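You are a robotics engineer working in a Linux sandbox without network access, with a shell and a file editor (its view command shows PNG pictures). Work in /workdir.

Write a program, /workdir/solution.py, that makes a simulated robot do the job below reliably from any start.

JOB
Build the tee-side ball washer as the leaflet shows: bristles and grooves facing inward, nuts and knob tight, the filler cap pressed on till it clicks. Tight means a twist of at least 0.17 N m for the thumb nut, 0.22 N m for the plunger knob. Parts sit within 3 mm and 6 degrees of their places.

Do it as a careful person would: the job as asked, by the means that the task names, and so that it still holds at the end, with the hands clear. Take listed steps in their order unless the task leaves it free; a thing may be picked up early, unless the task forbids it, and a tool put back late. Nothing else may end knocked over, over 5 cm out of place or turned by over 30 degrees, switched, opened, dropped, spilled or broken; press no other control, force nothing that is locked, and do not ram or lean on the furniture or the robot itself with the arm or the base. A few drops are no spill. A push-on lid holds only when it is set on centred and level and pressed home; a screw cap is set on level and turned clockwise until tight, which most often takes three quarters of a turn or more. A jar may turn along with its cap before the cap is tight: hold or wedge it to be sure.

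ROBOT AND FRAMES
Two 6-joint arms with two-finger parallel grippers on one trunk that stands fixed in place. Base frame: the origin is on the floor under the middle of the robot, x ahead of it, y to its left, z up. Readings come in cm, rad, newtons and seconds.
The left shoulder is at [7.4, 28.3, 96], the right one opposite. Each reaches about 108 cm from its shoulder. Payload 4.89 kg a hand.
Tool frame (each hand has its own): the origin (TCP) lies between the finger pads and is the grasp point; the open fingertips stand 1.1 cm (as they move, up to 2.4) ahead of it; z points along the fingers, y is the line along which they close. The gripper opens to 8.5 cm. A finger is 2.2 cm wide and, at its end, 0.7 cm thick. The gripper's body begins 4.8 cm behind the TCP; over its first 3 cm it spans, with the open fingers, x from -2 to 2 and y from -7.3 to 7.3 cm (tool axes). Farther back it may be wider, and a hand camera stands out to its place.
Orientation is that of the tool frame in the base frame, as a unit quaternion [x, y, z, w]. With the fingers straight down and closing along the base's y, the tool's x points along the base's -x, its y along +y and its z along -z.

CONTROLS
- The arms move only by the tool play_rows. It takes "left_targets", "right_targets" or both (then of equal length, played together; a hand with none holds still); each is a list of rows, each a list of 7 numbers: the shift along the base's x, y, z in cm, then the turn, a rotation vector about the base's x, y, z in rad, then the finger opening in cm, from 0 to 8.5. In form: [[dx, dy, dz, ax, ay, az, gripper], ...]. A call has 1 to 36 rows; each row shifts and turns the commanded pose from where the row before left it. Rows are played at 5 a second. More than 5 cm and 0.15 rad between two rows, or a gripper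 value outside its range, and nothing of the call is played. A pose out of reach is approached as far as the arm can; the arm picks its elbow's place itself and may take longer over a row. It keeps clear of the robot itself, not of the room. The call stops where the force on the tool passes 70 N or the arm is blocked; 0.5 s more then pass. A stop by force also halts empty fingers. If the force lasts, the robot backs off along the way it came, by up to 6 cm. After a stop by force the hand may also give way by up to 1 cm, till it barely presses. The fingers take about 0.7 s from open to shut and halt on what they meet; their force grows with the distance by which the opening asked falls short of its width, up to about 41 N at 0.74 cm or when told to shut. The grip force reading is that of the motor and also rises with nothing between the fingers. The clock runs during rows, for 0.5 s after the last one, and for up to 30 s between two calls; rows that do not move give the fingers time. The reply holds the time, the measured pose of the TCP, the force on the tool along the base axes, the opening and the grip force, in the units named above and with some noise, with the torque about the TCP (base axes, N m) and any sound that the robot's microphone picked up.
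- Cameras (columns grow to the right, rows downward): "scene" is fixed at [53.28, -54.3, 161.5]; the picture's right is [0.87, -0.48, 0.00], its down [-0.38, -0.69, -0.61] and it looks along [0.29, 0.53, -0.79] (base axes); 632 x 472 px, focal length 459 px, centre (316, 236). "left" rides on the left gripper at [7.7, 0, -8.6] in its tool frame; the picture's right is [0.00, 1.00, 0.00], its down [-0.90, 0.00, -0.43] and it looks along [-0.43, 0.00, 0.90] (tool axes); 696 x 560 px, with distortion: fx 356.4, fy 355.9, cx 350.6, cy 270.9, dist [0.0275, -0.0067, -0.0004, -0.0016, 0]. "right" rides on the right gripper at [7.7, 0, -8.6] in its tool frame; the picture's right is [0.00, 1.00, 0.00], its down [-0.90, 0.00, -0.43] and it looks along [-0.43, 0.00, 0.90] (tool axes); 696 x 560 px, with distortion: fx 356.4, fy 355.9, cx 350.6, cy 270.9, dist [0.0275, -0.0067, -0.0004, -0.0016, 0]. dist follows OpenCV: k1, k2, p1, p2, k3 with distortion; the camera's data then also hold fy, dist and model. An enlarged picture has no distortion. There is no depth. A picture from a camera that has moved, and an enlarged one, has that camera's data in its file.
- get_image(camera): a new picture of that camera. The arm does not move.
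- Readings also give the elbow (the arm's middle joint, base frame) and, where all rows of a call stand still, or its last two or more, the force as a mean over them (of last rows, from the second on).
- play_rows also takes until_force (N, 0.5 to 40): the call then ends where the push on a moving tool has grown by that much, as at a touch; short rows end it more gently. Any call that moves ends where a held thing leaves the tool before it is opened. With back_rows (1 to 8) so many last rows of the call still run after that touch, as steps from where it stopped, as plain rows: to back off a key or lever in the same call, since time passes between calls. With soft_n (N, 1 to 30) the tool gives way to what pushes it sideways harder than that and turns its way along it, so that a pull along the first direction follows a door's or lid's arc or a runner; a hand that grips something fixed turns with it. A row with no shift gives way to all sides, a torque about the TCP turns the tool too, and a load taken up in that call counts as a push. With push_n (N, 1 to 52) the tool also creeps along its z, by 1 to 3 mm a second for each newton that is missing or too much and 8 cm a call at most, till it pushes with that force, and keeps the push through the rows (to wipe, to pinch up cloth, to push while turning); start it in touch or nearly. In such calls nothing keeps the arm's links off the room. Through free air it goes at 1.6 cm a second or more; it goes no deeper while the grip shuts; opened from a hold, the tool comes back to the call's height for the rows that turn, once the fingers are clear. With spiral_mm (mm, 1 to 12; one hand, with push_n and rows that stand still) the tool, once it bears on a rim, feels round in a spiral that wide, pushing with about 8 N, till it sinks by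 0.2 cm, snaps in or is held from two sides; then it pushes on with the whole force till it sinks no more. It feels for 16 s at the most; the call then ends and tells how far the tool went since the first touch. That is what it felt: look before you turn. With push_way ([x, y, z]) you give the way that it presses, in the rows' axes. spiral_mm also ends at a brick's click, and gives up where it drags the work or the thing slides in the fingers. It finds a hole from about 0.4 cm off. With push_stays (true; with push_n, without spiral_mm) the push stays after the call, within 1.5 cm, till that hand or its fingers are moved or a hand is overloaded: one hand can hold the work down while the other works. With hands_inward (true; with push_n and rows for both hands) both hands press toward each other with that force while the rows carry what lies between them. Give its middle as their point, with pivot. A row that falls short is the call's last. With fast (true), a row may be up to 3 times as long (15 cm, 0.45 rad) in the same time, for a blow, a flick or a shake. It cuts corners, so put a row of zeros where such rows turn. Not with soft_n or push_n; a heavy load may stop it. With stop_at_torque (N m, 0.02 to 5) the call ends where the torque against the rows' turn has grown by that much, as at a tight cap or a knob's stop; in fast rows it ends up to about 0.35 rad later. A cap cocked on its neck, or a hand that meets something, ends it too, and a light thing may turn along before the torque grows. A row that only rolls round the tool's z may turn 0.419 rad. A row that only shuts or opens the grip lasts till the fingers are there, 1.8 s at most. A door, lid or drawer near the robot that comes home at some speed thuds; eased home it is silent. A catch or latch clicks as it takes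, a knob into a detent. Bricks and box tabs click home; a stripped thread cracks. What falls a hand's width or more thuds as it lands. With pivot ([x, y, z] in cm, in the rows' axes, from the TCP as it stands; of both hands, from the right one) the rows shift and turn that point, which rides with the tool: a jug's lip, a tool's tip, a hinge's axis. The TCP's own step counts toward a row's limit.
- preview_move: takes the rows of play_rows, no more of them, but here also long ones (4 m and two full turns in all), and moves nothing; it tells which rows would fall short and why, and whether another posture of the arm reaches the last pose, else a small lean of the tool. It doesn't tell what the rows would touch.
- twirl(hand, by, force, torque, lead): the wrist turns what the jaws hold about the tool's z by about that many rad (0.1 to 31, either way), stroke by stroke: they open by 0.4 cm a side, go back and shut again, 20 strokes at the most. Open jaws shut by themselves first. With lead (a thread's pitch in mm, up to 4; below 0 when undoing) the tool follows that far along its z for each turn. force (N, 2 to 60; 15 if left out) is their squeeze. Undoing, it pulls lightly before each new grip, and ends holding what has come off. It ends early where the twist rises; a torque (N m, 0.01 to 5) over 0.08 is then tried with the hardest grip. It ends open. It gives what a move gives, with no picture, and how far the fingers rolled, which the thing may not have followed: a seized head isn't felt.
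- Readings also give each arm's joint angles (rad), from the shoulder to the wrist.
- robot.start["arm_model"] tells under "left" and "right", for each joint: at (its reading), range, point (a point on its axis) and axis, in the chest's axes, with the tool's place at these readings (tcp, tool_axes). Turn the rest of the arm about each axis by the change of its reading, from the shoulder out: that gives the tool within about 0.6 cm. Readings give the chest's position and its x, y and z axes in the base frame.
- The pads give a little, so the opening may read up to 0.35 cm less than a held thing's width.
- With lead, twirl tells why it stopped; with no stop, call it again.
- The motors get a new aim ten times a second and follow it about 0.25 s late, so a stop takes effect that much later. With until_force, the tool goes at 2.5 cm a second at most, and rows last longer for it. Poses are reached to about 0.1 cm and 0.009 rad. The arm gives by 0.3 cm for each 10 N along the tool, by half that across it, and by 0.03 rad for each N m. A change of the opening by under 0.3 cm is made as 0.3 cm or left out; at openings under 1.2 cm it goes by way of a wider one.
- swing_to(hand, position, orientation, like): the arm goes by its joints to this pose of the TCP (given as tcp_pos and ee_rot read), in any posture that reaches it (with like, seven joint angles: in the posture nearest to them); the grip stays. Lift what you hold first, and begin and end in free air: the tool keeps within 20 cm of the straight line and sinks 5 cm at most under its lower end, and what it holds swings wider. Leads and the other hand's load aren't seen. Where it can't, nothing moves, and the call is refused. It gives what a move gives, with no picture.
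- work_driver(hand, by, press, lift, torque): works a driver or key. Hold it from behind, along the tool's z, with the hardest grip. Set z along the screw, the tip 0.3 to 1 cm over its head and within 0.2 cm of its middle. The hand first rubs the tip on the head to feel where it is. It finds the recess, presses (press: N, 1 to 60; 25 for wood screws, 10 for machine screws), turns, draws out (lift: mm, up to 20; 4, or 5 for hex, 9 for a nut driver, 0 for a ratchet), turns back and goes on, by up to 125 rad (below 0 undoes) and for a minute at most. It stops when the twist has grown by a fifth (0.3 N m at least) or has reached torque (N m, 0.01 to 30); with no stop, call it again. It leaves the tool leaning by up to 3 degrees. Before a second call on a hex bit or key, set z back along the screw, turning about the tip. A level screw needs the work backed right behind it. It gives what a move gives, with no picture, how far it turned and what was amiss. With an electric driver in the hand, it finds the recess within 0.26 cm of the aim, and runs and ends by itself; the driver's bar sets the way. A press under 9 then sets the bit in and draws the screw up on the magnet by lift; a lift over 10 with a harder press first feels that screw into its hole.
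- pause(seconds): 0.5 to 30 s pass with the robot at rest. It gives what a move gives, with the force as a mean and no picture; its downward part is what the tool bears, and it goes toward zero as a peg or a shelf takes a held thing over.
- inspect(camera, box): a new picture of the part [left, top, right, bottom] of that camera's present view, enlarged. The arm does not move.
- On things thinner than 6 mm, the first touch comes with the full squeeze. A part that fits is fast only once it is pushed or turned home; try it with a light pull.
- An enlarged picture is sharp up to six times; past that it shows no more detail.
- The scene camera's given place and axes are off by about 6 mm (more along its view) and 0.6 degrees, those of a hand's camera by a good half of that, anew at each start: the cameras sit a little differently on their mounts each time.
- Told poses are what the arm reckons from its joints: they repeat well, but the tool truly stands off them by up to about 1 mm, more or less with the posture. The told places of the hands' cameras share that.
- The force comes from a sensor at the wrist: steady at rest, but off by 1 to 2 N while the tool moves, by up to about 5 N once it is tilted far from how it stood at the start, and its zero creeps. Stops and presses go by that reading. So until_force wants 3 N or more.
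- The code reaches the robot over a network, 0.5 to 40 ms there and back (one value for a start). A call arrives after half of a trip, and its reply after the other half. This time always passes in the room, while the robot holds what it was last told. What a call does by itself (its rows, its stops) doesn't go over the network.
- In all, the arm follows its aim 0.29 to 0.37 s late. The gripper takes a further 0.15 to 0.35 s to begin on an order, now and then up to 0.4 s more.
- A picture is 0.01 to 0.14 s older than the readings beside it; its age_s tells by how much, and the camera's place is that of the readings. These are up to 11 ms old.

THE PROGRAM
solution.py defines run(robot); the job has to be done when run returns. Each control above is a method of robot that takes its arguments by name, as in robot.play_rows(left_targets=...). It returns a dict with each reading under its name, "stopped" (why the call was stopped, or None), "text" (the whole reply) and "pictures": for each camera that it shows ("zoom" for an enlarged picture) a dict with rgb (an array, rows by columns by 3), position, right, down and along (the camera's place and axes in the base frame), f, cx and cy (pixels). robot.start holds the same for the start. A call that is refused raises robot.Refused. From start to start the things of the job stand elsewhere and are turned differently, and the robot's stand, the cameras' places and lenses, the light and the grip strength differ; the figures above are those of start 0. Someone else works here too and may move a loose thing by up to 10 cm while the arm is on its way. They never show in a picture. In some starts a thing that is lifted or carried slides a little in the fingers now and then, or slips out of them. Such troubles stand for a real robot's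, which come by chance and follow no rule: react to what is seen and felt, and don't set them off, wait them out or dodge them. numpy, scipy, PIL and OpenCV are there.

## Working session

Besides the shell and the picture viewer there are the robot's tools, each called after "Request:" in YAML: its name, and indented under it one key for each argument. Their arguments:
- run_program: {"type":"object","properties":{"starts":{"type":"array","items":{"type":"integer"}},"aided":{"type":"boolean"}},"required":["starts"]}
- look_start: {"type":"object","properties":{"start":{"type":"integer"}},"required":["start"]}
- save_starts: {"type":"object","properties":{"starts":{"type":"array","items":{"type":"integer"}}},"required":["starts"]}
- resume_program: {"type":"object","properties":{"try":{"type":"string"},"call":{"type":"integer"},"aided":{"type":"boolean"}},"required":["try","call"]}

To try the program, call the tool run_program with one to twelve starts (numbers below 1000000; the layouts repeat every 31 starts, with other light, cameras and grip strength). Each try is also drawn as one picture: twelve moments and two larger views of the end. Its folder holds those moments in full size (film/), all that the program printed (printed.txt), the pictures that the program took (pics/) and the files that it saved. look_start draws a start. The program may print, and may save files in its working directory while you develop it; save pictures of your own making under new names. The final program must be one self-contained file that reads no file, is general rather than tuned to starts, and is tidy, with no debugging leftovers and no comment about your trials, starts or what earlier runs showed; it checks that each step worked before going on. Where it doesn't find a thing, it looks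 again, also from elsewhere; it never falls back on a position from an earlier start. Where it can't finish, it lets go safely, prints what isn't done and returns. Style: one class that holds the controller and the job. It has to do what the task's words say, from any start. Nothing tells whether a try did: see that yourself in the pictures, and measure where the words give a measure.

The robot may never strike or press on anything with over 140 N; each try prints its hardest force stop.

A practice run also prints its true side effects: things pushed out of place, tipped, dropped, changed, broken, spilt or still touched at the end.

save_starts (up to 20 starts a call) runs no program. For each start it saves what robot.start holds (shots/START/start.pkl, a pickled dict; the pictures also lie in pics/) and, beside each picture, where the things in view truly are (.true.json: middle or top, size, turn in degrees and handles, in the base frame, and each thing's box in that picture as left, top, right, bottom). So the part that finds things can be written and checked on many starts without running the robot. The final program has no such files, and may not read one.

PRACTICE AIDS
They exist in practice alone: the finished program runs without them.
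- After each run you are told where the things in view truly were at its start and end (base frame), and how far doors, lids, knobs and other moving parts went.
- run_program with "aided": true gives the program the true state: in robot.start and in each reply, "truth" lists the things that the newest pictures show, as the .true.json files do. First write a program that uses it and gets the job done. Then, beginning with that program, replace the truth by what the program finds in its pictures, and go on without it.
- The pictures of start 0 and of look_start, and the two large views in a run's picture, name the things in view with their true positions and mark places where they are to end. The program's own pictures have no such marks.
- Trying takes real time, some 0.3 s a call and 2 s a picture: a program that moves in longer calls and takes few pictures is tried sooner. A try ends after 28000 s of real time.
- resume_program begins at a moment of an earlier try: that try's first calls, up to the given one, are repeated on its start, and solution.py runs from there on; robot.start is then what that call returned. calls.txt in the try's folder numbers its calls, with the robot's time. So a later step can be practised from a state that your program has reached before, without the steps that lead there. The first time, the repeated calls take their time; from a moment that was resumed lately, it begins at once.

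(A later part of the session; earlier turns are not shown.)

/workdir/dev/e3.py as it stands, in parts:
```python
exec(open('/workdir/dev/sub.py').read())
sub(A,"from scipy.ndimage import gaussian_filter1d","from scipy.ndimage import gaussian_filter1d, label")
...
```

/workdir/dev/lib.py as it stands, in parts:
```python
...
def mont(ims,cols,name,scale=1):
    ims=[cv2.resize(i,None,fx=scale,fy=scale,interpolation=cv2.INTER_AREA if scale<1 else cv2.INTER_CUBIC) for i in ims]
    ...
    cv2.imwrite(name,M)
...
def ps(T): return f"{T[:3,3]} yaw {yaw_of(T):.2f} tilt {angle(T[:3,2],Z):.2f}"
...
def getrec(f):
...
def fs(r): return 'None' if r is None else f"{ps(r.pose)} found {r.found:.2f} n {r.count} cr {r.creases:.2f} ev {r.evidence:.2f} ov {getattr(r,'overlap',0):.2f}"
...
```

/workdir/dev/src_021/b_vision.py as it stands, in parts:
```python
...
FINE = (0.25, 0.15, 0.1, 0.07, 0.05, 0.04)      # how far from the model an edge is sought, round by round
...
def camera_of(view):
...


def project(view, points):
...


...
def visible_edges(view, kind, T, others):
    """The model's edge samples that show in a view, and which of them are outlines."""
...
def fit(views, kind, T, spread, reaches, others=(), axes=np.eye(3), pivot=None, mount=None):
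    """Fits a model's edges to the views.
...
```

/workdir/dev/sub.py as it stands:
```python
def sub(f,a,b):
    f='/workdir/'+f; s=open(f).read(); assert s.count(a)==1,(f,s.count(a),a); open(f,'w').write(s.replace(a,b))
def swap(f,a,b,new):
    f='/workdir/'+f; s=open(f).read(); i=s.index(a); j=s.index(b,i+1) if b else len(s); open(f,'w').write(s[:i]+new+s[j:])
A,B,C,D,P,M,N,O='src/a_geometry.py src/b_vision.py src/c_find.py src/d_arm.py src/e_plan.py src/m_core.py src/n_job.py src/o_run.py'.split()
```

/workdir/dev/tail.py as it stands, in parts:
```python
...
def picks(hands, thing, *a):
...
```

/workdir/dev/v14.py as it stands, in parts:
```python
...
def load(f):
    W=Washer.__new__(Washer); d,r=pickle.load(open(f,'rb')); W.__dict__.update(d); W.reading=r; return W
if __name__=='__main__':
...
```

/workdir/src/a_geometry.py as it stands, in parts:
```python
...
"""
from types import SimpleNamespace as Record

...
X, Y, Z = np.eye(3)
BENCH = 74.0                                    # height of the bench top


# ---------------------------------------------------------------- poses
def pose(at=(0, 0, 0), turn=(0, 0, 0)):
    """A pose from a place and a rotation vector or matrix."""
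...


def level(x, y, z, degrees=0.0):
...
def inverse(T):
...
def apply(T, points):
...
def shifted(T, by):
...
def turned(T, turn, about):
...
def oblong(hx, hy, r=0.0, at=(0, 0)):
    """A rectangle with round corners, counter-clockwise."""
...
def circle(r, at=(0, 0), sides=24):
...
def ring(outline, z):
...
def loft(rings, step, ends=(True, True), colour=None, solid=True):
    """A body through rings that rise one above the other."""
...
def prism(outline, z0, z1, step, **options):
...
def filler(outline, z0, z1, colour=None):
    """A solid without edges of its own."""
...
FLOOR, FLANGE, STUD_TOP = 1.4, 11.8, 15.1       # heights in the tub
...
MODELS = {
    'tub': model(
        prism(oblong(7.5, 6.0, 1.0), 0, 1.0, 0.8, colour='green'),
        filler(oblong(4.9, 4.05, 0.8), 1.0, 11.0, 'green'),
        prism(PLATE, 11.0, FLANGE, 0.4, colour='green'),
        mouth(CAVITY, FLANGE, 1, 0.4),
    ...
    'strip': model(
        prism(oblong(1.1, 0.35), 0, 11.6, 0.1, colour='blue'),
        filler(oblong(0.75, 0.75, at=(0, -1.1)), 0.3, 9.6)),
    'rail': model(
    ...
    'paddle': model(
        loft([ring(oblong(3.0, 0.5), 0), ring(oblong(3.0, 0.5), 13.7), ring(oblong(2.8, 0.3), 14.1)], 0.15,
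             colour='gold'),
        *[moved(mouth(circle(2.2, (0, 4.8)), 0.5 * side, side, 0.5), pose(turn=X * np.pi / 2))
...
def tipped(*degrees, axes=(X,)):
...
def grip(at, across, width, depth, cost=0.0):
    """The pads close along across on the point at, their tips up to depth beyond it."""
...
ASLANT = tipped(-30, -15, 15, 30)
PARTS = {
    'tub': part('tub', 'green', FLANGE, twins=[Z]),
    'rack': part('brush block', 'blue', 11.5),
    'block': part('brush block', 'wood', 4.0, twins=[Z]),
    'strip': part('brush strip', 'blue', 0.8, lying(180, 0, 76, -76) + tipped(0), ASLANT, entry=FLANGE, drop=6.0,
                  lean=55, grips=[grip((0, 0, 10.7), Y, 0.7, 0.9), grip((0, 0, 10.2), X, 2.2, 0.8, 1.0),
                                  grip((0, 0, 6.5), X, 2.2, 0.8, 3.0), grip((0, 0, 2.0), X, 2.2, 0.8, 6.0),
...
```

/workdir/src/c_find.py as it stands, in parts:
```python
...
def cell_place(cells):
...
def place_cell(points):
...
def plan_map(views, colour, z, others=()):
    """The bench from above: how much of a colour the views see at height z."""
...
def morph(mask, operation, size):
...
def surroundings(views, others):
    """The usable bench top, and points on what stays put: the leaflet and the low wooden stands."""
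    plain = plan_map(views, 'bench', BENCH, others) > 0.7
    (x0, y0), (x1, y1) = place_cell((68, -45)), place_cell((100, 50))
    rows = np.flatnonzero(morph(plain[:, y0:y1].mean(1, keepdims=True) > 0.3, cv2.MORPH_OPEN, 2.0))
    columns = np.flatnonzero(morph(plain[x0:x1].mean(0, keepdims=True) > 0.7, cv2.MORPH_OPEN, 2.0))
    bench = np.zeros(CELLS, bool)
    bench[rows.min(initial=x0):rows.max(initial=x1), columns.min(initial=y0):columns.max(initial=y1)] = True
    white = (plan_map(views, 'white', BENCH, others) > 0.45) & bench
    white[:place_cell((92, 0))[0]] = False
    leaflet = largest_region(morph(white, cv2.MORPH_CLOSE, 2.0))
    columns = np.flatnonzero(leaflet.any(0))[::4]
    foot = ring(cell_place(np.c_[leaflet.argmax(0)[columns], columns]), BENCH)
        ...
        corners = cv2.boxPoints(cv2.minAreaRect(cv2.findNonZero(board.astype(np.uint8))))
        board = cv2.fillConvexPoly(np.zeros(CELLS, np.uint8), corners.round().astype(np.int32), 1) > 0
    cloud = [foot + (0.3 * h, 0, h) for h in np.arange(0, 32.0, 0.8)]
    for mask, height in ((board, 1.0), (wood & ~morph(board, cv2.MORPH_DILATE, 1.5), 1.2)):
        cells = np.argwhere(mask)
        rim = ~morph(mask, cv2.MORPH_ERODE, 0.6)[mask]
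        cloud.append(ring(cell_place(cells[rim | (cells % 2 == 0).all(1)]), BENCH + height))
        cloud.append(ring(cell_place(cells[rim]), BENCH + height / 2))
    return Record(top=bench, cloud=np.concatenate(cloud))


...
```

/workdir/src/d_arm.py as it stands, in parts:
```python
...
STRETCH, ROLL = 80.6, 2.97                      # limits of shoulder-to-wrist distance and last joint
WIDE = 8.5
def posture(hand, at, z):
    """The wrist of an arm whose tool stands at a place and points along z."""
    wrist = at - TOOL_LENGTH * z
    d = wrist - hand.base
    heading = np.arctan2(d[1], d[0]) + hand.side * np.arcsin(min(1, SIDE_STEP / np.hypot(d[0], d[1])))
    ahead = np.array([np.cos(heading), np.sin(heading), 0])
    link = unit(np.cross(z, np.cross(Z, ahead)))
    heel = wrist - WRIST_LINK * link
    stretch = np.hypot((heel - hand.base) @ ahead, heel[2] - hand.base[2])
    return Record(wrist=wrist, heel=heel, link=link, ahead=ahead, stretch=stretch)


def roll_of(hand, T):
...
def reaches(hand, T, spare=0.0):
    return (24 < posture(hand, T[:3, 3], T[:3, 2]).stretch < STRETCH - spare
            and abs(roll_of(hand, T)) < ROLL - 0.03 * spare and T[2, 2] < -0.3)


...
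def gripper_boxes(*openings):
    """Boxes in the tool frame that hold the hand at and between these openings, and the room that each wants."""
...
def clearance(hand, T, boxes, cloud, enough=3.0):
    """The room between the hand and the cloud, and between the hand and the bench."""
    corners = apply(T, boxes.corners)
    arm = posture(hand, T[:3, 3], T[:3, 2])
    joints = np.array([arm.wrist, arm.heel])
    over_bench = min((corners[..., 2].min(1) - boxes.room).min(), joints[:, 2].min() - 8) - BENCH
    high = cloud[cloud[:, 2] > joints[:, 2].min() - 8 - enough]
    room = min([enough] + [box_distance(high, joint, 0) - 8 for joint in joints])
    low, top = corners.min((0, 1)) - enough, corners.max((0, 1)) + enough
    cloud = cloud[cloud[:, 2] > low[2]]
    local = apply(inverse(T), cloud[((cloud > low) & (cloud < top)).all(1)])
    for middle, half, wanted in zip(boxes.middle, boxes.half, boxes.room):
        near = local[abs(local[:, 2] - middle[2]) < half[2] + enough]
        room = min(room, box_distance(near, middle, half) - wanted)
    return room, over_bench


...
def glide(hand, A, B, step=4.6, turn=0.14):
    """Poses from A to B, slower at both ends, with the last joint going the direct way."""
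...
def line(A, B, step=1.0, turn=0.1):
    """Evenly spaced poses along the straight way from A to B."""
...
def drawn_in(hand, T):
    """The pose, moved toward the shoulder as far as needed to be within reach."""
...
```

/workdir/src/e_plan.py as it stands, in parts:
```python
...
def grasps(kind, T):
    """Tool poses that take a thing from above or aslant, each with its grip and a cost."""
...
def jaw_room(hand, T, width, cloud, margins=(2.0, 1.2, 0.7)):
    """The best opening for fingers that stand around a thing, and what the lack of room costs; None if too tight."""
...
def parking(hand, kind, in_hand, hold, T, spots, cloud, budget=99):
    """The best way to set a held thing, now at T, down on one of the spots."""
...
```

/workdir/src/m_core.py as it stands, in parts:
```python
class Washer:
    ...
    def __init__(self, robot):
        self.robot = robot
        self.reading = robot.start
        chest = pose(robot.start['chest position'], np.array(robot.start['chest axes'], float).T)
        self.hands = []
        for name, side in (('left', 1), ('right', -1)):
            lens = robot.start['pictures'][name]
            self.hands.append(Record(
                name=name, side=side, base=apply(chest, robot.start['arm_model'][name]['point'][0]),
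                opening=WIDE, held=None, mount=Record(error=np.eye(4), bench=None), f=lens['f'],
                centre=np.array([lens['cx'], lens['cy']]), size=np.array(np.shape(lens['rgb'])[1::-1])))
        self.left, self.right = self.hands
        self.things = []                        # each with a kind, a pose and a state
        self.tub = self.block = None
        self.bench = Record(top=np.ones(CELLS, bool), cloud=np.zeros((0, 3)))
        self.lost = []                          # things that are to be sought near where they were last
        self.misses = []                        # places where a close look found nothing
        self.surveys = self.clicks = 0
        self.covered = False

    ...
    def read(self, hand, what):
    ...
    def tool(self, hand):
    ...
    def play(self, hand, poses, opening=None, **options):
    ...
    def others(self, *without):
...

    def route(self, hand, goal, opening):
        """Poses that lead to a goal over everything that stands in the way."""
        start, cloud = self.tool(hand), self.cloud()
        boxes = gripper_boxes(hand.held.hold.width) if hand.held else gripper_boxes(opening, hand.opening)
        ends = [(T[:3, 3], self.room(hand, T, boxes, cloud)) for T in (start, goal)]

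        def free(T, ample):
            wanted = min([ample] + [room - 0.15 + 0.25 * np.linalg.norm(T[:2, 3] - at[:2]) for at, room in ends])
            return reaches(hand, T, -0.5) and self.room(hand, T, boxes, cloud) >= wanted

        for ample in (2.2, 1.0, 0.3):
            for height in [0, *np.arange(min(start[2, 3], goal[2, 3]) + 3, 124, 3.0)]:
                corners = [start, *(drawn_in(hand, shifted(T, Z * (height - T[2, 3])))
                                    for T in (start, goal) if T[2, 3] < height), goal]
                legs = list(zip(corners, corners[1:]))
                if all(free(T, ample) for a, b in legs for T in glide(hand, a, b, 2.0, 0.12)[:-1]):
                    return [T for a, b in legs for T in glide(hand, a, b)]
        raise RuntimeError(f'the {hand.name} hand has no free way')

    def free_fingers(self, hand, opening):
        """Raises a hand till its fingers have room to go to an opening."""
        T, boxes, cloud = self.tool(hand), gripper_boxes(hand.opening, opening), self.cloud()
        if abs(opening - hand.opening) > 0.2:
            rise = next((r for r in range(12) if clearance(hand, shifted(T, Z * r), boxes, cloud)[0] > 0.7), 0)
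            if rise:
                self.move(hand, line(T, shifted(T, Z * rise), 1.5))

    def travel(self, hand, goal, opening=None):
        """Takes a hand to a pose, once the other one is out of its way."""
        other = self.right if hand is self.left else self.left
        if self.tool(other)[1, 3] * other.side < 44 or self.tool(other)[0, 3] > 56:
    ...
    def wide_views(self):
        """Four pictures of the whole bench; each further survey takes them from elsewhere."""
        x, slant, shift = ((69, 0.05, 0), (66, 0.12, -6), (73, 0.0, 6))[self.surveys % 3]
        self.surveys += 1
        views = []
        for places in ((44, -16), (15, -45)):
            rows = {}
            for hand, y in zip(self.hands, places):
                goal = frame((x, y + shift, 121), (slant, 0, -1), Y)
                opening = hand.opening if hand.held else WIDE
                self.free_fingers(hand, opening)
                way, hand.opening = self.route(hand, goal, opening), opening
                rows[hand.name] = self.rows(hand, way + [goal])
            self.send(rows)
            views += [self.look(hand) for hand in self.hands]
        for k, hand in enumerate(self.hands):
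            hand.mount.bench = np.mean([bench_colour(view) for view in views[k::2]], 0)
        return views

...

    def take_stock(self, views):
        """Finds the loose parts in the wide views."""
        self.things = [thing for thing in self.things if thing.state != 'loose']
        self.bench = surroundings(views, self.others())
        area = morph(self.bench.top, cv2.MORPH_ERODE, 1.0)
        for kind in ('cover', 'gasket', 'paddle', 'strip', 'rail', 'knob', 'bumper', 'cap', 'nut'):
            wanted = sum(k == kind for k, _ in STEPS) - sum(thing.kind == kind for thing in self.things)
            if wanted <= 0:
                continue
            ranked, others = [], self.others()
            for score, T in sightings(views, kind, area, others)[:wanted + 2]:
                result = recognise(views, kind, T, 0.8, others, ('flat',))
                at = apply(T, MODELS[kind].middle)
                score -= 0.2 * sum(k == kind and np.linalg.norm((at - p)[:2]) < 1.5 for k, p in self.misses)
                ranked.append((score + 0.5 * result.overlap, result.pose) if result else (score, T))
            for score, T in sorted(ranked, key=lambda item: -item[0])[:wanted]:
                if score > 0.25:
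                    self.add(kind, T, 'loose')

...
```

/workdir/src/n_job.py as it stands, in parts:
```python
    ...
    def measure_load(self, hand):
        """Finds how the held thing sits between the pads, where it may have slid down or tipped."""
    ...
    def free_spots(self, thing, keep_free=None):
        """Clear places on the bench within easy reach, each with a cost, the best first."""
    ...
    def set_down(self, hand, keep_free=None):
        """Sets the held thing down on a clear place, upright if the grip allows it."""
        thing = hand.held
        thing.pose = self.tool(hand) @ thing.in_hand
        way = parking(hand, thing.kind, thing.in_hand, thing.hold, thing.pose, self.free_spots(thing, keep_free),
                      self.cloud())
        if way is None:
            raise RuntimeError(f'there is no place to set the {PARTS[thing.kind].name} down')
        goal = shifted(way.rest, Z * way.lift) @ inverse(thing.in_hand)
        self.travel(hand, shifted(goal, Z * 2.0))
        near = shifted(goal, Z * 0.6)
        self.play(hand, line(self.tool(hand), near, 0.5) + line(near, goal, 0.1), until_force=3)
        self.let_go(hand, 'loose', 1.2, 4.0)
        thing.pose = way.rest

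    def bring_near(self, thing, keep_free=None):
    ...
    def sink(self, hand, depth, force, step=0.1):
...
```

View /workdir/pics/m.png

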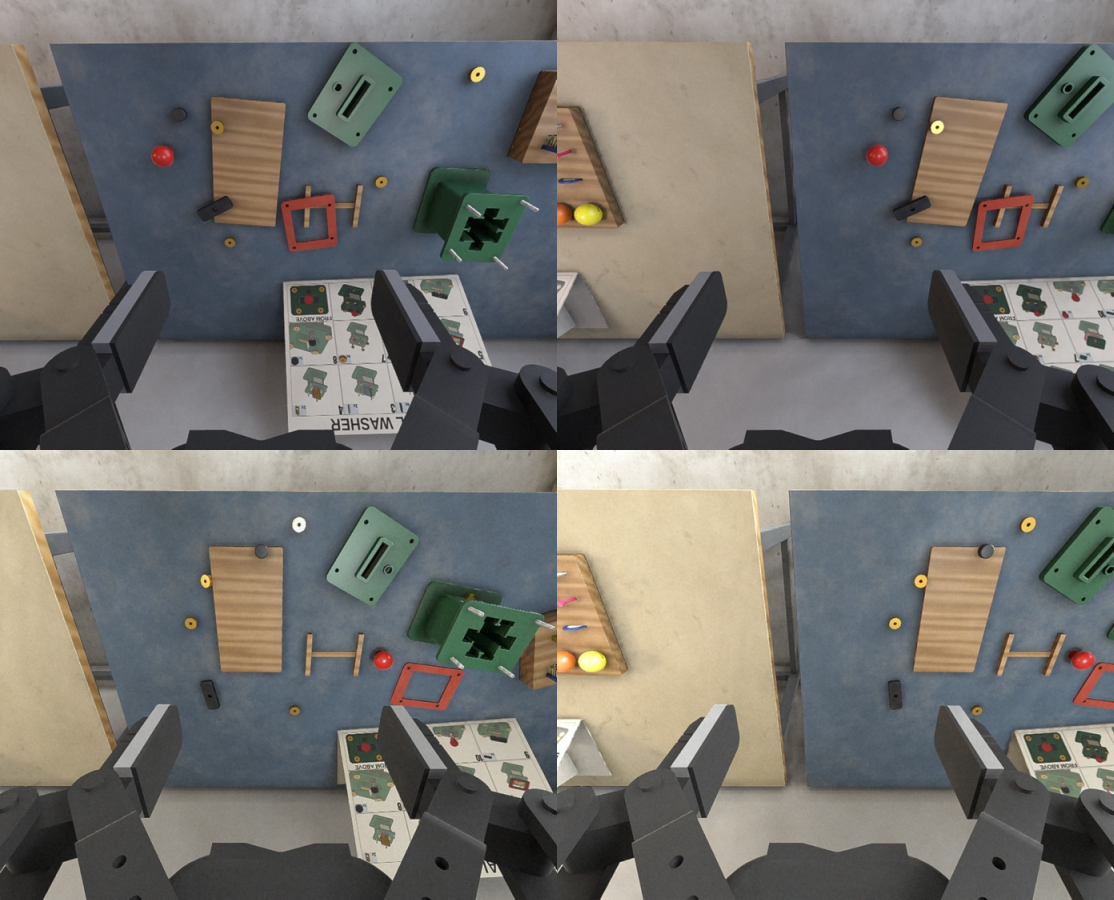

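```bash
cd /workdir; cat > /tmp/e.py <<'E'
exec(open('/workdir/dev/sub.py').read())
sub(D,"""    stretch = np.hypot((heel - hand.base) @ ahead, heel[2] - hand.base[2])
    return Record(wrist=wrist, heel=heel, link=link, ahead=ahead, stretch=stretch)
""","""    out = (heel - hand.base) @ ahead
    return Record(wrist=wrist, heel=heel, link=link, ahead=ahead, stretch=np.hypot(out, heel[2] - hand.base[2]),
                  leftmost=max(hand.base[1] + out * ahead[1] + 7, wrist[1] + 8, at[1] + 11))
""")
sub(D,"""    return (24 < posture(hand, T[:3, 3], T[:3, 2]).stretch < STRETCH - spare
            and abs(roll_of(hand, T)) < ROLL - 0.03 * spare and T[2, 2] < -0.3)
""","""    arm = posture(hand, T[:3, 3], T[:3, 2])
    return (24 < arm.stretch < STRETCH - spare and arm.leftmost < hand.wall - spare
            and abs(roll_of(hand, T)) < ROLL - 0.03 * spare and T[2, 2] < -0.3)
""")
sub(C,'''    """The usable bench top, and points on what stays put: the leaflet and the low wooden stands."""
    plain = plan_map(views, 'bench', BENCH, others) > 0.7
    (x0, y0), (x1, y1) = place_cell((68, -45)), place_cell((100, 50))
''','''    """The usable bench top, the wall to its left, and points on the leaflet and the low wooden stands."""
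    plan = plan_map(views, 'bench', BENCH, others)
    plain = plan > 0.7
    (x0, y0), (x1, y1) = place_cell((68, -45)), place_cell((100, 50))
    faint = np.flatnonzero(morph((plan[x0:x1] > 0.3).mean(0, keepdims=True) > 0.3, cv2.MORPH_OPEN, 2.0))
    wall = max(NEAREST_WALL, cell_place((0, faint.max(initial=0)))[1] + 5.5)
''')
sub(C,"return Record(top=bench, cloud=np.concatenate(cloud))","return Record(top=bench, wall=wall, cloud=np.concatenate(cloud))")
sub(A,"BENCH = 74.0                                    # height of the bench top\n","BENCH = 74.0                                    # height of the bench top\nNEAREST_WALL = 68.0                             # the wall to the robot's left is at least so far off\n")
sub(M,"opening=WIDE, held=None, mount=","wall=NEAREST_WALL, opening=WIDE, held=None, mount=")
sub(M,"""        self.bench = surroundings(views, self.others())
        area =""","""        self.see_bench(views)
        area =""")
sub(M,"""        self.bench = surroundings(views, self.others())
        for hand in self.hands[::-1]:""","""        self.see_bench(views)
        for hand in self.hands[::-1]:""")
sub(M,"    def take_stock(self, views):","""    def see_bench(self, views):
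        self.bench = surroundings(views, self.others())
        self.left.wall = self.bench.wall

    def take_stock(self, views):""")
sub(M,"(73, 0.0, 6))","(73, 0.0, 3))")
swap(M,"    def route(self","    def free_fingers",'''    def route(self, hand, goal, opening):
        """Poses that lead to a goal over everything that stands in the way."""
        start, cloud = self.tool(hand), self.cloud()
        boxes = gripper_boxes(hand.held.hold.width) if hand.held else gripper_boxes(opening, hand.opening)

        def room(T):
            return self.room(hand, T, boxes, cloud)

        def way_out(T):
            """The nearest pose behind T, along the tool, from which the hand can rise."""
            least = min(1.0, room(T) - 0.15)
            behind = (shifted(T, -back * T[:3, 2]) for back in range(0, 14, 2))
            return next((B for B in behind if all(room(shifted(B, Z * h)) >= least for h in range(1, 19, 2))), T)

        def free(T, ample):
            wanted = min([ample] + [there - 0.15 + 0.25 * np.linalg.norm(T[:2, 3] - at) for at, there in ends])
            return reaches(hand, T, -0.7) and room(T) >= wanted

        out, into = way_out(start), way_out(goal)
        ends = [(T[:2, 3], room(T)) for T in (start, out, into, goal)]
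        for ample in (2.2, 1.0, 0.3):
            for height in [0, *np.arange(min(out[2, 3], into[2, 3]) + 3, 124, 3.0)]:
                raised = [drawn_in(hand, shifted(T, Z * (height - T[2, 3]))) for T in (out, into) if T[2, 3] < height]
                corners = [start, out, *raised, into, goal]
                legs = list(zip(corners, corners[1:]))
                if all(free(T, ample) for a, b in legs for T in glide(hand, a, b, 2.0, 0.12)[:-1]):
                    return [T for a, b in legs for T in glide(hand, a, b)]
        raise RuntimeError(f'the {hand.name} hand has no free way')

''')
sub(N,"""        goal = shifted(way.rest, Z * way.lift) @ inverse(thing.in_hand)
        self.travel(hand, shifted(goal, Z * 2.0))
        near = shifted(goal, Z * 0.6)
        self.play(hand, line(self.tool(hand), near, 0.5) + line(near, goal, 0.1), until_force=3)
""","""        goal = shifted(way.rest, Z * way.lift) @ inverse(thing.in_hand)
        self.travel(hand, shifted(goal, Z * 3.0))
        with suppress(RuntimeError):
            self.measure_load(hand)
        height = apply(self.tool(hand) @ thing.in_hand, MODELS[thing.kind].corners)[:, 2].min() - BENCH
        self.sink(hand, min(3.0, height), 3, 0.15)
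""")
sub(A,"from types import","from contextlib import suppress\nfrom types import")
E
python /tmp/e.py; sed -i 's/W.reading=r; return W/W.reading=r; [h.__dict__.setdefault("wall",cell_place(np.argwhere(W.bench.top)).max(0)[1]+5.5) for h in W.hands]; return W/' dev/v14.py
cat > dev/v21.py <<'E'
exec(open('/workdir/dev/v14.py').read().split("if __name__")[0])
import collections
for s,n in [tuple(map(int,a.split(':'))) for a in sys.argv[1:]]:
    W=load(f'runs/022_start{s}/state_{n}.pkl')
    for thing in [t for t in W.things if t.state=='astray']:
        kind=thing.kind; cloud=W.cloud(); rest=W.cloud([thing]); T=thing.pose
        print('==',s,n,kind,ps(T),'axes z of x,y',T[2,:2].round(2),'in tub',apply(inverse(W.tub.pose)@T,MODELS[kind].middle).round(1),'in block',apply(inverse(W.block.pose)@T,MODELS[kind].middle).round(1),'low',apply(T,MODELS[kind].corners)[:,2].min().round(2))
        c=collections.Counter(); best=-9
        for g in grasps(kind,T):
            for h in W.hands:
                key=(h.name[0],g.hold.width,float(g.hold.at[2]))
                c[key,'all']+=1
                G=g.tool
                if all(reaches(h,P,0.4) for P in (G,shifted(G,Z*2.5),shifted(G,-5*G[:3,2]))):
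                    c[key,'reach']+=1
                    if jaw_room(h,G,g.hold.width,cloud): c[key,'room']+=1
                    elif jaw_room(h,G,g.hold.width,rest): c[key,'self']+=1
        for key in sorted({k for k,_ in c}): print('   ',key,[c[key,w] for w in ('all','reach','room','self')])
E
python dev/v21.py 11:283 14:335 15:382 16:243 18:94 19:330 24:242 30:295
```

```text
== 11 283 nut [ 76.246 -34.997  74.   ] yaw 2.54 tilt 0.00 axes z of x,y [0. 0.] in tub [39.4  6.1  0.5] in block [70.   5.9  0.5] low 74.0
    ('l', 2.28, 0.64) [1368, 63, 0, 0]
    ('r', 2.28, 0.64) [1368, 1128, 0, 0]
== 14 335 strip [60.572 -0.243 75.11 ] yaw 166.07 tilt 90.00 axes z of x,y [-0.97  0.24] in tub [-9.2 -8.   0.9] in block [ 11.2 -16.3   0.9] low 73.94
    ('l', 0.7, 10.7) [74, 74, 0, 3]
    ('l', 2.2, 6.5) [2, 2, 0, 0]
    ('r', 0.7, 10.7) [74, 50, 0, 3]
    ('r', 2.2, 6.5) [2, 2, 0, 0]
== 15 382 strip [79.271 11.024 75.149] yaw -161.05 tilt 90.00 axes z of x,y [-0.97  0.24] in tub [-7.5 10.3  1. ] in block [ 24.9 -14.9   1. ] low 73.97
    ('l', 0.7, 10.7) [86, 70, 6, 36]
    ('l', 2.2, 6.5) [6, 6, 2, 0]
    ('r', 0.7, 10.7) [86, 4, 0, 0]
    ('r', 2.2, 6.5) [6, 0, 0, 0]
== 16 243 paddle [72.353 17.426 74.5  ] yaw 54.92 tilt 90.00 axes z of x,y [0. 1.] in tub [10.1 -7.   0.5] in block [17.2  8.1  0.5] low 74.0
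    ('l', 6.0, 1.3) [32, 24, 0, 0]
    ('l', 6.0, 8.2) [32, 20, 0, 0]
    ('l', 6.0, 11.5) [32, 20, 0, 0]
    ('l', 6.0, 12.9) [32, 18, 0, 0]
    ('r', 6.0, 1.3) [32, 18, 0, 0]
    ('r', 6.0, 8.2) [32, 14, 0, 0]
    ('r', 6.0, 11.5) [32, 14, 0, 0]
    ('r', 6.0, 12.9) [32, 14, 0, 0]
== 18 94 strip [83.093 22.52  74.35 ] yaw 147.92 tilt 90.00 axes z of x,y [-0. -1.] in tub [ 12.2 -10.3   1.1] in block [17.2 -0.6  1.1] low 74.0
    ('l', 2.2, 2.0) [2, 2, 0, 0]
    ('l', 2.2, 6.5) [2, 2, 1, 0]
    ('l', 2.2, 10.2) [2, 2, 0, 0]
    ('r', 2.2, 2.0) [2, 0, 0, 0]
    ('r', 2.2, 6.5) [2, 0, 0, 0]
    ('r', 2.2, 10.2) [2, 0, 0, 0]
== 19 330 paddle [62.707 50.378 75.08 ] yaw 103.67 tilt 88.76 axes z of x,y [0.26 0.97] in tub [-37.5  30.2   1.3] in block [-18.   -6.    1.3] low 73.82
== 24 242 nut [75.176  9.165 75.08 ] yaw -1.13 tilt 180.00 axes z of x,y [-0.  0.] in tub [-1.5  7.6  0.5] in block [ 21.4 -12.4   0.5] low 74.0
    ('l', 2.28, 0.64) [840, 643, 0, 0]
    ('r', 2.28, 0.64) [840, 507, 0, 0]
== 30 295 paddle [76.31  23.162 74.5  ] yaw -47.76 tilt 90.00 axes z of x,y [0. 1.] in tub [-11.5  -8.2   0.5] in block [ 13.9 -19.    0.5] low 74.0
    ('l', 6.0, 1.3) [32, 28, 13, 0]
    ('l', 6.0, 8.2) [32, 32, 6, 0]
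    ('l', 6.0, 11.5) [32, 32, 0, 0]
    ('l', 6.0, 12.9) [32, 32, 0, 0]
    ('r', 6.0, 1.3) [32, 7, 2, 0]
    ('r', 6.0, 8.2) [32, 9, 0, 0]
    ('r', 6.0, 11.5) [32, 9, 0, 0]
    ('r', 6.0, 12.9) [32, 9, 0, 0]
```

```bash
cd /workdir; dev/L 022_start30 285 300 220 | grep -v " fit "; dev/L 022_start15 375 384 220| grep -v " fit "; dev/L 022_start18 85 95 220| grep -v " fit "; cat > dev/v22.py <<'E'
exec(open('/workdir/dev/v14.py').read().split("if __name__")[0])
for s,n in [tuple(map(int,a.split(':'))) for a in sys.argv[1:]]:
    W=load(f'runs/022_start{s}/state_{n}.pkl')
    for thing in [t for t in W.things if t.state=='astray']:
        t=time.time()
        spots, cloud, rest = W.free_spots(thing), W.cloud(), W.cloud([thing])
        pick = picks(W.hands, thing, cloud, lambda hand, in_hand, grasp, budget: parking(hand, thing.kind, in_hand, grasp.hold, thing.pose, spots, rest, budget))
        print(s,n,thing.kind,len(spots), pick and (pick.hand.name,ps(pick.tool),pick.hold.at,pick.cost,ps(pick.then.rest)), f'{time.time()-t:.1f}s')
E
python dev/v22.py 30:295 15:382 18:94
```

```text
289 recognise paddle [285, 287, 289] [76.31 23.2 74.44] yaw 132.3 tilt 89.9 found 0.70 n 321 cr 0.87 ev 0.47 ov 0.71 16.2s
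289 located paddle TRUE-EST [ 0.02 -0.11 -0. ] yaw -48.0 tilt 90 (est 132.3 90.0)
289 hunt paddle [81. 23.] astray [76.31 23.2 74.5 ] yaw 132.3 tilt 90.0 TRUE-EST [ 0.02 -0.11 -0. ] yaw -48.0 tilt 90 (est 132.3 90.0) 17s
289 stock 5.5s [263, 264, 266, 267] tub [72.4 3.7 81.6] -117/0; block [86.7 34.5 76. ] -81/0; cover [ 70.6 -51.2 75.6] -34/1; gasket [ 86. -12.6 75.2] -79/0; strip [71.8 33.4 75.3] 144/87; knob [ 97.4 -13. 75.8] -1/1; bu
289 STEP paddle
295 recognise paddle [291, 293, 295] [76.31 23.16 74.55] yaw -47.8 tilt 90.5 found 0.81 n 310 cr 0.80 ev 0.61 ov 0.68 16.2s
295 located paddle TRUE-EST [ 0.02 -0.08 -0. ] yaw -48.0 tilt 90 (est -47.8 90.0)
295 picks paddle None 1.7s
295 picks paddle None 11.8s
295 TROUBLE RuntimeError('neither hand can take the paddle') @ bring_near < fetch < put_on < fit_part
376 recognise strip [372, 374, 376] [79.28 11.03 75.18] yaw -158.5 tilt 90.6 found 0.89 n 186 cr 0.81 ev 0.45 ov 0.70 18.1s
376 located strip TRUE-EST [0.01 0.05 0.05] yaw 19.0 tilt 90 (est -158.5 90.6)
376 hunt strip [75. 16.] astray [79.28 11.03 75.18] yaw -158.5 tilt 90.6 TRUE-EST [0.01 0.05 0.05] yaw 19.0 tilt 90 (est -158.5 90.6) 19s
376 stock 5.2s [351, 352, 354, 355] tub [69.3 7.4 81.5] -79/0; block [83. 45.3 76. ] -69/0; cover [70.4 67.2 75.8] -148/1; gasket [95.9 17.3 74.2] -98/0; rail [ 75.5 -43.4 74.8] 21/89; knob [87.9 5.5 76. ] 2/2; bumper [ 
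376 STEP strip
382 recognise strip [378, 380, 382] [79.27 11.02 75.15] yaw -161.0 tilt 90.0 found 0.87 n 173 cr 0.74 ev 0.40 ov 0.71 18.0s
382 located strip TRUE-EST [0.02 0.05 0.03] yaw 19.0 tilt 90 (est -161.0 90.0)
382 picks strip None 0.5s
382 picks strip None 0.6s
382 TROUBLE RuntimeError('neither hand can take the brush strip') @ bring_near < fetch < put_on < fit_part
88 recognise strip [84, 86, 88] [75.77 10.75 75.06] yaw -31.8 tilt 89.7 found 0.63 n 136 cr 0.60 ev 0.12 ov 0.27 15.9s
88 located strip TRUE-EST [ 1.44 1.82 -0.71] yaw -32.0 tilt 90 (est -31.8 89.7)
88 hunt strip [75. 17.] astray [75.77 10.75 75.06] yaw -31.8 tilt 89.7 TRUE-EST [ 1.44 1.82 -0.71] yaw -32.0 tilt 90 (est -31.8 89.7) 16s
88 stock 3.8s [63, 64, 66, 67] tub [69.1 6. 81.5] 87/0; block [81. 34.8 76. ] -91/0; cover [ 69.4 -11.8 75.6] 168/0; gasket [ 95.6 -11.6 74.9] 175/6; knob [ 98.9 -35.5 75.9] 2/3; bumper [ 79.4 -45.9 74.4] 156/6; cap [ 63
88 STEP strip
94 recognise strip [90, 92, 94] [83.09 22.52 74.33] yaw 147.9 tilt 90.0 found 0.77 n 175 cr 0.62 ev 0.29 ov 0.57 18.2s
94 located strip TRUE-EST [ 0.09 -0.01 -0. ] yaw -32.0 tilt 90 (est 147.9 90.0)
94 picks strip None 0.0s
94 picks strip None 6.1s
94 TROUBLE RuntimeError('neither hand can take the brush strip') @ bring_near < fetch < put_on < fit_part
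30 295 paddle 24 None 6.8s
15 382 strip 40 None 0.5s
18 94 strip 40 None 3.3s
```

```bash
cd /workdir; cat > /tmp/e.py <<'E'
exec(open('/workdir/dev/sub.py').read())
sub(A,"""        prism(oblong(1.1, 0.35), 0, 11.6, 0.1, colour='blue'),
        filler(oblong(0.75, 0.75, at=(0, -1.1)), 0.3, 9.6)),""","""        loft([ring(oblong(1.1 - c, 0.35 - c), z) for c, z in ((0.2, 0), (0, 0.2), (0, 11.6))], 0.1, colour='blue'),
        filler(oblong(0.75, 0.75, at=(0, -1.1)), 1.8, 9.8)),""")
sub(A,"""        loft([ring(oblong(3.0, 0.5), 0), ring(oblong(3.0, 0.5), 13.7), ring(oblong(2.8, 0.3), 14.1)], 0.15,
             colour='gold'),""","""        loft([ring(oblong(3.0 - c, 0.5 - c), z) for c, z in ((0.3, 0), (0, 0.3), (0, 13.7), (0.2, 14.1))], 0.15,
             colour='gold'),""")
sub(A,"""tipped(0), ASLANT, entry=FLANGE, drop=6.0,
                  lean=55, grips=[grip((0, 0, 10.7), Y, 0.7, 0.9),""","""tipped(0), ASLANT, [Y], entry=FLANGE, drop=6.0,
                  lean=55, grips=[grip((0, 0, 10.7), Y, 0.7, 0.8),""")
E
python /tmp/e.py; cat dev/v18.py; cat > dev/v23.py <<'E'
exec(open('/workdir/dev/lib.py').read())
ims=[]
for f in ['022_start15/rec_382_strip','022_start18/rec_94_strip','022_start14/rec_335_strip','022_start30/rec_295_paddle']:
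    V,kind,T,a,k,r=getrec(f'runs/{f}.pkl'); shape=MODELS[kind]
    res=[]
    for tw in PARTS[kind].twins:
        S=turned(r.pose,r.pose[:3,:3]@tw,apply(r.pose,shape.middle))
        q=fit(V,kind,S,(.5,.5,.5,.15,.15,.15),(0.35,)+FINE,a[2]); print(f,fs(q)); res.append(q)
    q=max(res,key=lambda q:q.evidence)
    for v in V[:2]:
      for z in (0.5,11.1):
        uv=project(v,apply(q.pose,(0,0,z))); s=v.f[0]/np.linalg.norm(camera_of(v)[:3,3]-apply(q.pose,(0,0,z)))*(2 if kind=='strip' else 4); kk=150/s
        im=cv2.warpAffine(v.levels[0].astype(np.uint8)[:,:,::-1],np.c_[np.eye(2)/kk,uv-s],(300,300),flags=cv2.INTER_CUBIC|cv2.WARP_INVERSE_MAP)
        e,o=visible_edges(v,kind,q.pose,a[2])
        for u,oo in zip((project(v,apply(q.pose,e[:,0]))-uv+s)*kk,o): cv2.circle(im,(int(u[0]*16),int(u[1]*16)),14,(255,0,255) if oo else (255,255,0),-1,cv2.LINE_AA,4)
        ims.append(im)
mont(ims,4,'pics/m.png')
E
python dev/v23.py
```

```text
exec(open('/workdir/dev/lib.py').read())
ims=[]
for a in sys.argv[2:]:
    s,n=a.split(':'); d=glob.glob(f'runs/{sys.argv[1]}_start{s}')[0]
    f=max((f for f in glob.glob(d+'/rec_*.pkl') if int(f.split('rec_')[1].split('_')[0])<=int(n)),key=lambda f:int(f.split('rec_')[1].split('_')[0]))
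    V,kind,T,aa,k,r=getrec(f)
    ims.append(tile(V[0],kind,r.pose if r else aa[0],aa[2],size=300,m=2.2 if MODELS[kind].radius>3 else 6))
mont(ims,min(4,len(ims)),'pics/m.png')
022_start15/rec_382_strip [79.307 11.015 75.339] yaw -155.67 tilt 91.33 found 0.90 n 192 cr 0.62 ev 0.45 ov 0.00
022_start15/rec_382_strip [75.503 22.029 75.118] yaw 20.10 tilt 89.71 found 0.98 n 183 cr 1.00 ev 0.56 ov 0.00
022_start18/rec_94_strip [83.062 22.549 74.366] yaw 148.26 tilt 90.13 found 0.77 n 202 cr 0.55 ev 0.31 ov 0.00
022_start18/rec_94_strip [76.968 12.65  74.284] yaw -32.06 tilt 90.60 found 0.75 n 195 cr 0.73 ev 0.30 ov 0.00
022_start14/rec_335_strip [60.455 -0.219 75.36 ] yaw 172.38 tilt 91.66 found 0.76 n 177 cr 0.80 ev 0.29 ov 0.00
022_start14/rec_335_strip [63.296 11.048 75.242] yaw -15.24 tilt 90.39 found 0.95 n 178 cr 0.99 ev 0.53 ov 0.00
022_start30/rec_295_paddle [76.329 23.182 74.585] yaw -47.74 tilt 90.62 found 0.87 n 320 cr 0.92 ev 0.74 ov 0.00
022_start30/rec_295_paddle [64.287 12.204 74.44 ] yaw 132.42 tilt 89.55 found 0.39 n 317 cr 0.30 ev -0.25 ov 0.00
```

View /workdir/pics/m.png

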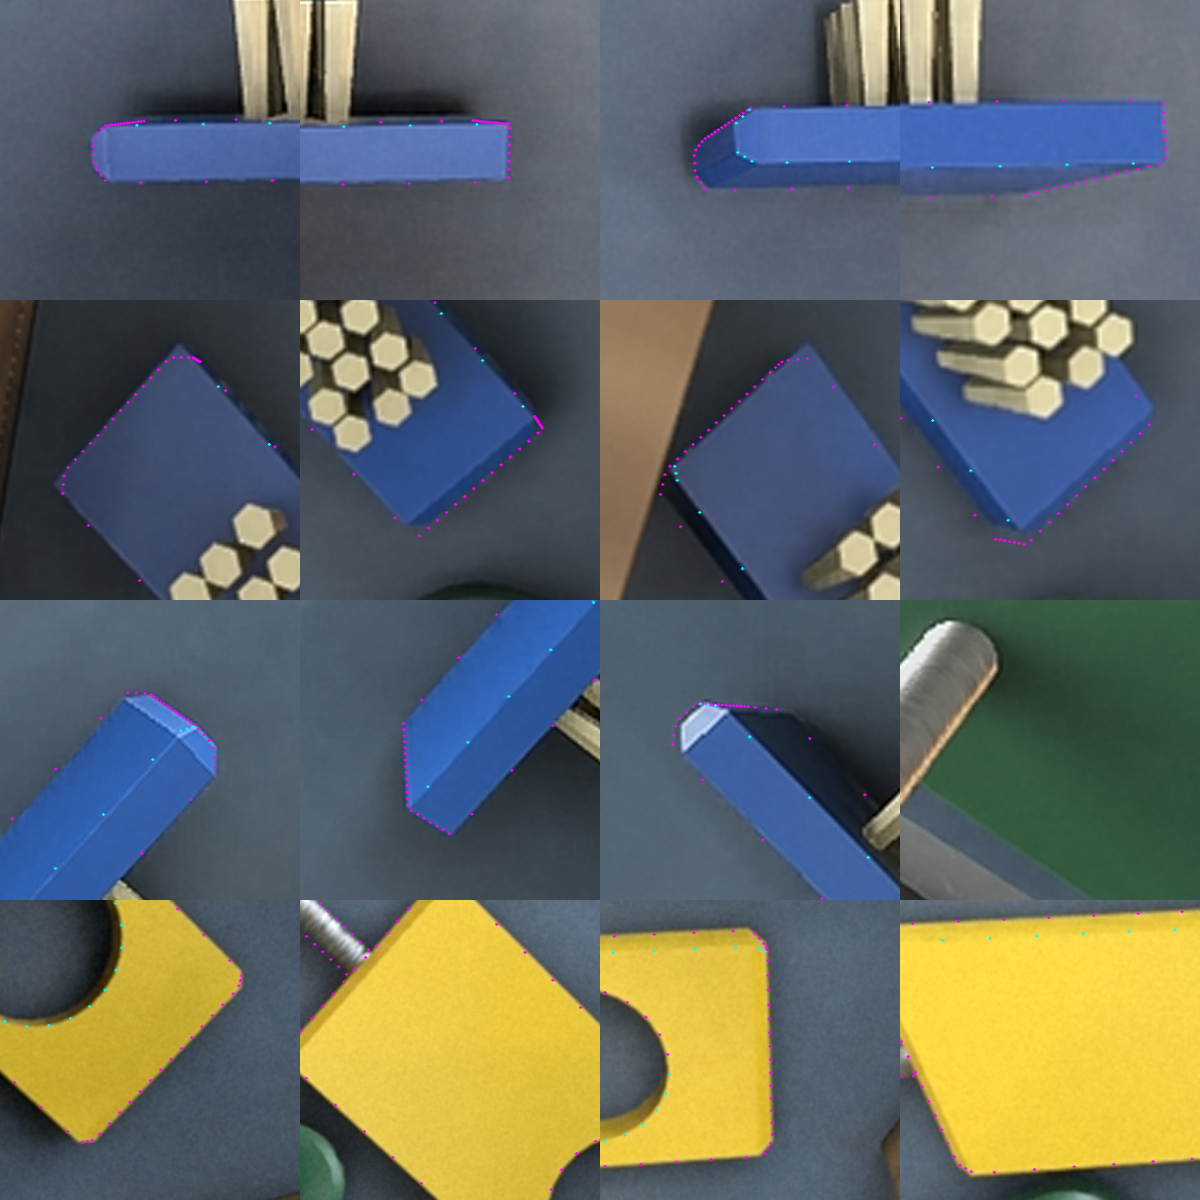

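```bash
cd /workdir; cat > /tmp/m.py <<'E'
exec(open('/workdir/dev/lib.py').read())
for f in ['022_start18/rec_94_strip']+[g[5:-4] for g in sorted(glob.glob('runs/022*/rec_*_strip.pkl'))[::3]]:
    V,kind,T,a,k,r=getrec(f'runs/{f}.pkl'); shape=MODELS[kind]
    if r is None: continue
    out=[]
    for tw in PARTS[kind].twins:
        S=turned(r.pose,r.pose[:3,:3]@tw,apply(r.pose,shape.middle))
        for dz in (0,-.15,.15):
            q=fit(V,kind,S@level(0,0,dz),(.5,.5,.5,.15,.15,.15),FINE[1:] if dz else (0.35,)+FINE,a[2]); out.append(f'{q.found:.2f}/{q.evidence:.2f}')
        out.append('|')
    print(f,r.pose[2,:3].round(1),*out)
E
python /tmp/m.py
```

```text
022_start18/rec_94_strip [ 0. -1. -0.] 0.77/0.31 0.62/0.16 0.49/-0.01 | 0.75/0.30 0.85/0.40 0.59/0.13 |
022_start14/rec_359_strip [ 1.   0.2 -0. ] 0.99/0.65 0.99/0.65 0.75/0.34 | 0.88/0.52 0.86/0.49 0.86/0.47 |
022_start14/rec_431_strip [ 1.   0.2 -0. ] 1.00/0.66 1.00/0.66 0.75/0.34 | 0.92/0.54 0.92/0.54 0.87/0.49 |
022_start15/rec_376_strip [-1.   0.2 -0. ] 0.84/0.39 0.93/0.51 0.72/0.28 | 0.98/0.58 0.98/0.58 0.77/0.34 |
022_start15/rec_428_strip [ 1.   0.2 -0. ] 0.99/0.63 0.99/0.64 0.72/0.30 | 0.91/0.52 0.92/0.52 0.55/0.10 |
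022_start15/rec_497_strip [ 1.   0.2 -0. ] 0.99/0.63 0.99/0.63 0.75/0.34 | 0.86/0.46 0.92/0.52 0.85/0.45 |
022_start18/rec_117_strip [-0. -1.  0.] 0.89/0.53 0.84/0.47 0.58/0.11 | 0.80/0.39 0.76/0.32 0.60/0.13 |
022_start18/rec_186_strip [ 0. -1. -0.] 0.73/0.28 0.70/0.25 0.50/0.01 | 0.89/0.49 0.89/0.48 0.90/0.51 |
022_start18/rec_242_strip [-0. -1.  0.] 0.91/0.54 0.64/0.22 0.70/0.24 | 0.79/0.36 0.86/0.45 0.51/0.06 |
022_start18/rec_311_strip [ 0. -1. -0.] 0.80/0.38 0.73/0.33 0.52/0.06 | 0.96/0.60 0.96/0.60 0.89/0.51 |
022_start18/rec_380_strip [ 0. -1. -0.] 0.79/0.36 0.75/0.36 0.52/0.06 | 0.91/0.51 0.91/0.51 0.94/0.57 |
022_start18/rec_94_strip [ 0. -1. -0.] 0.77/0.31 0.62/0.16 0.49/-0.01 | 0.75/0.30 0.85/0.40 0.59/0.13 |
022_start20/rec_120_strip [-0.   0.3  1. ] 0.97/0.49 0.97/0.49 0.97/0.49 | 0.98/0.42 0.98/0.42 0.98/0.42 |
022_start30/rec_124_strip [0.1 1.  0. ] 0.77/0.35 0.74/0.32 0.64/0.23 | 0.82/0.43 0.83/0.45 0.71/0.29 |
```

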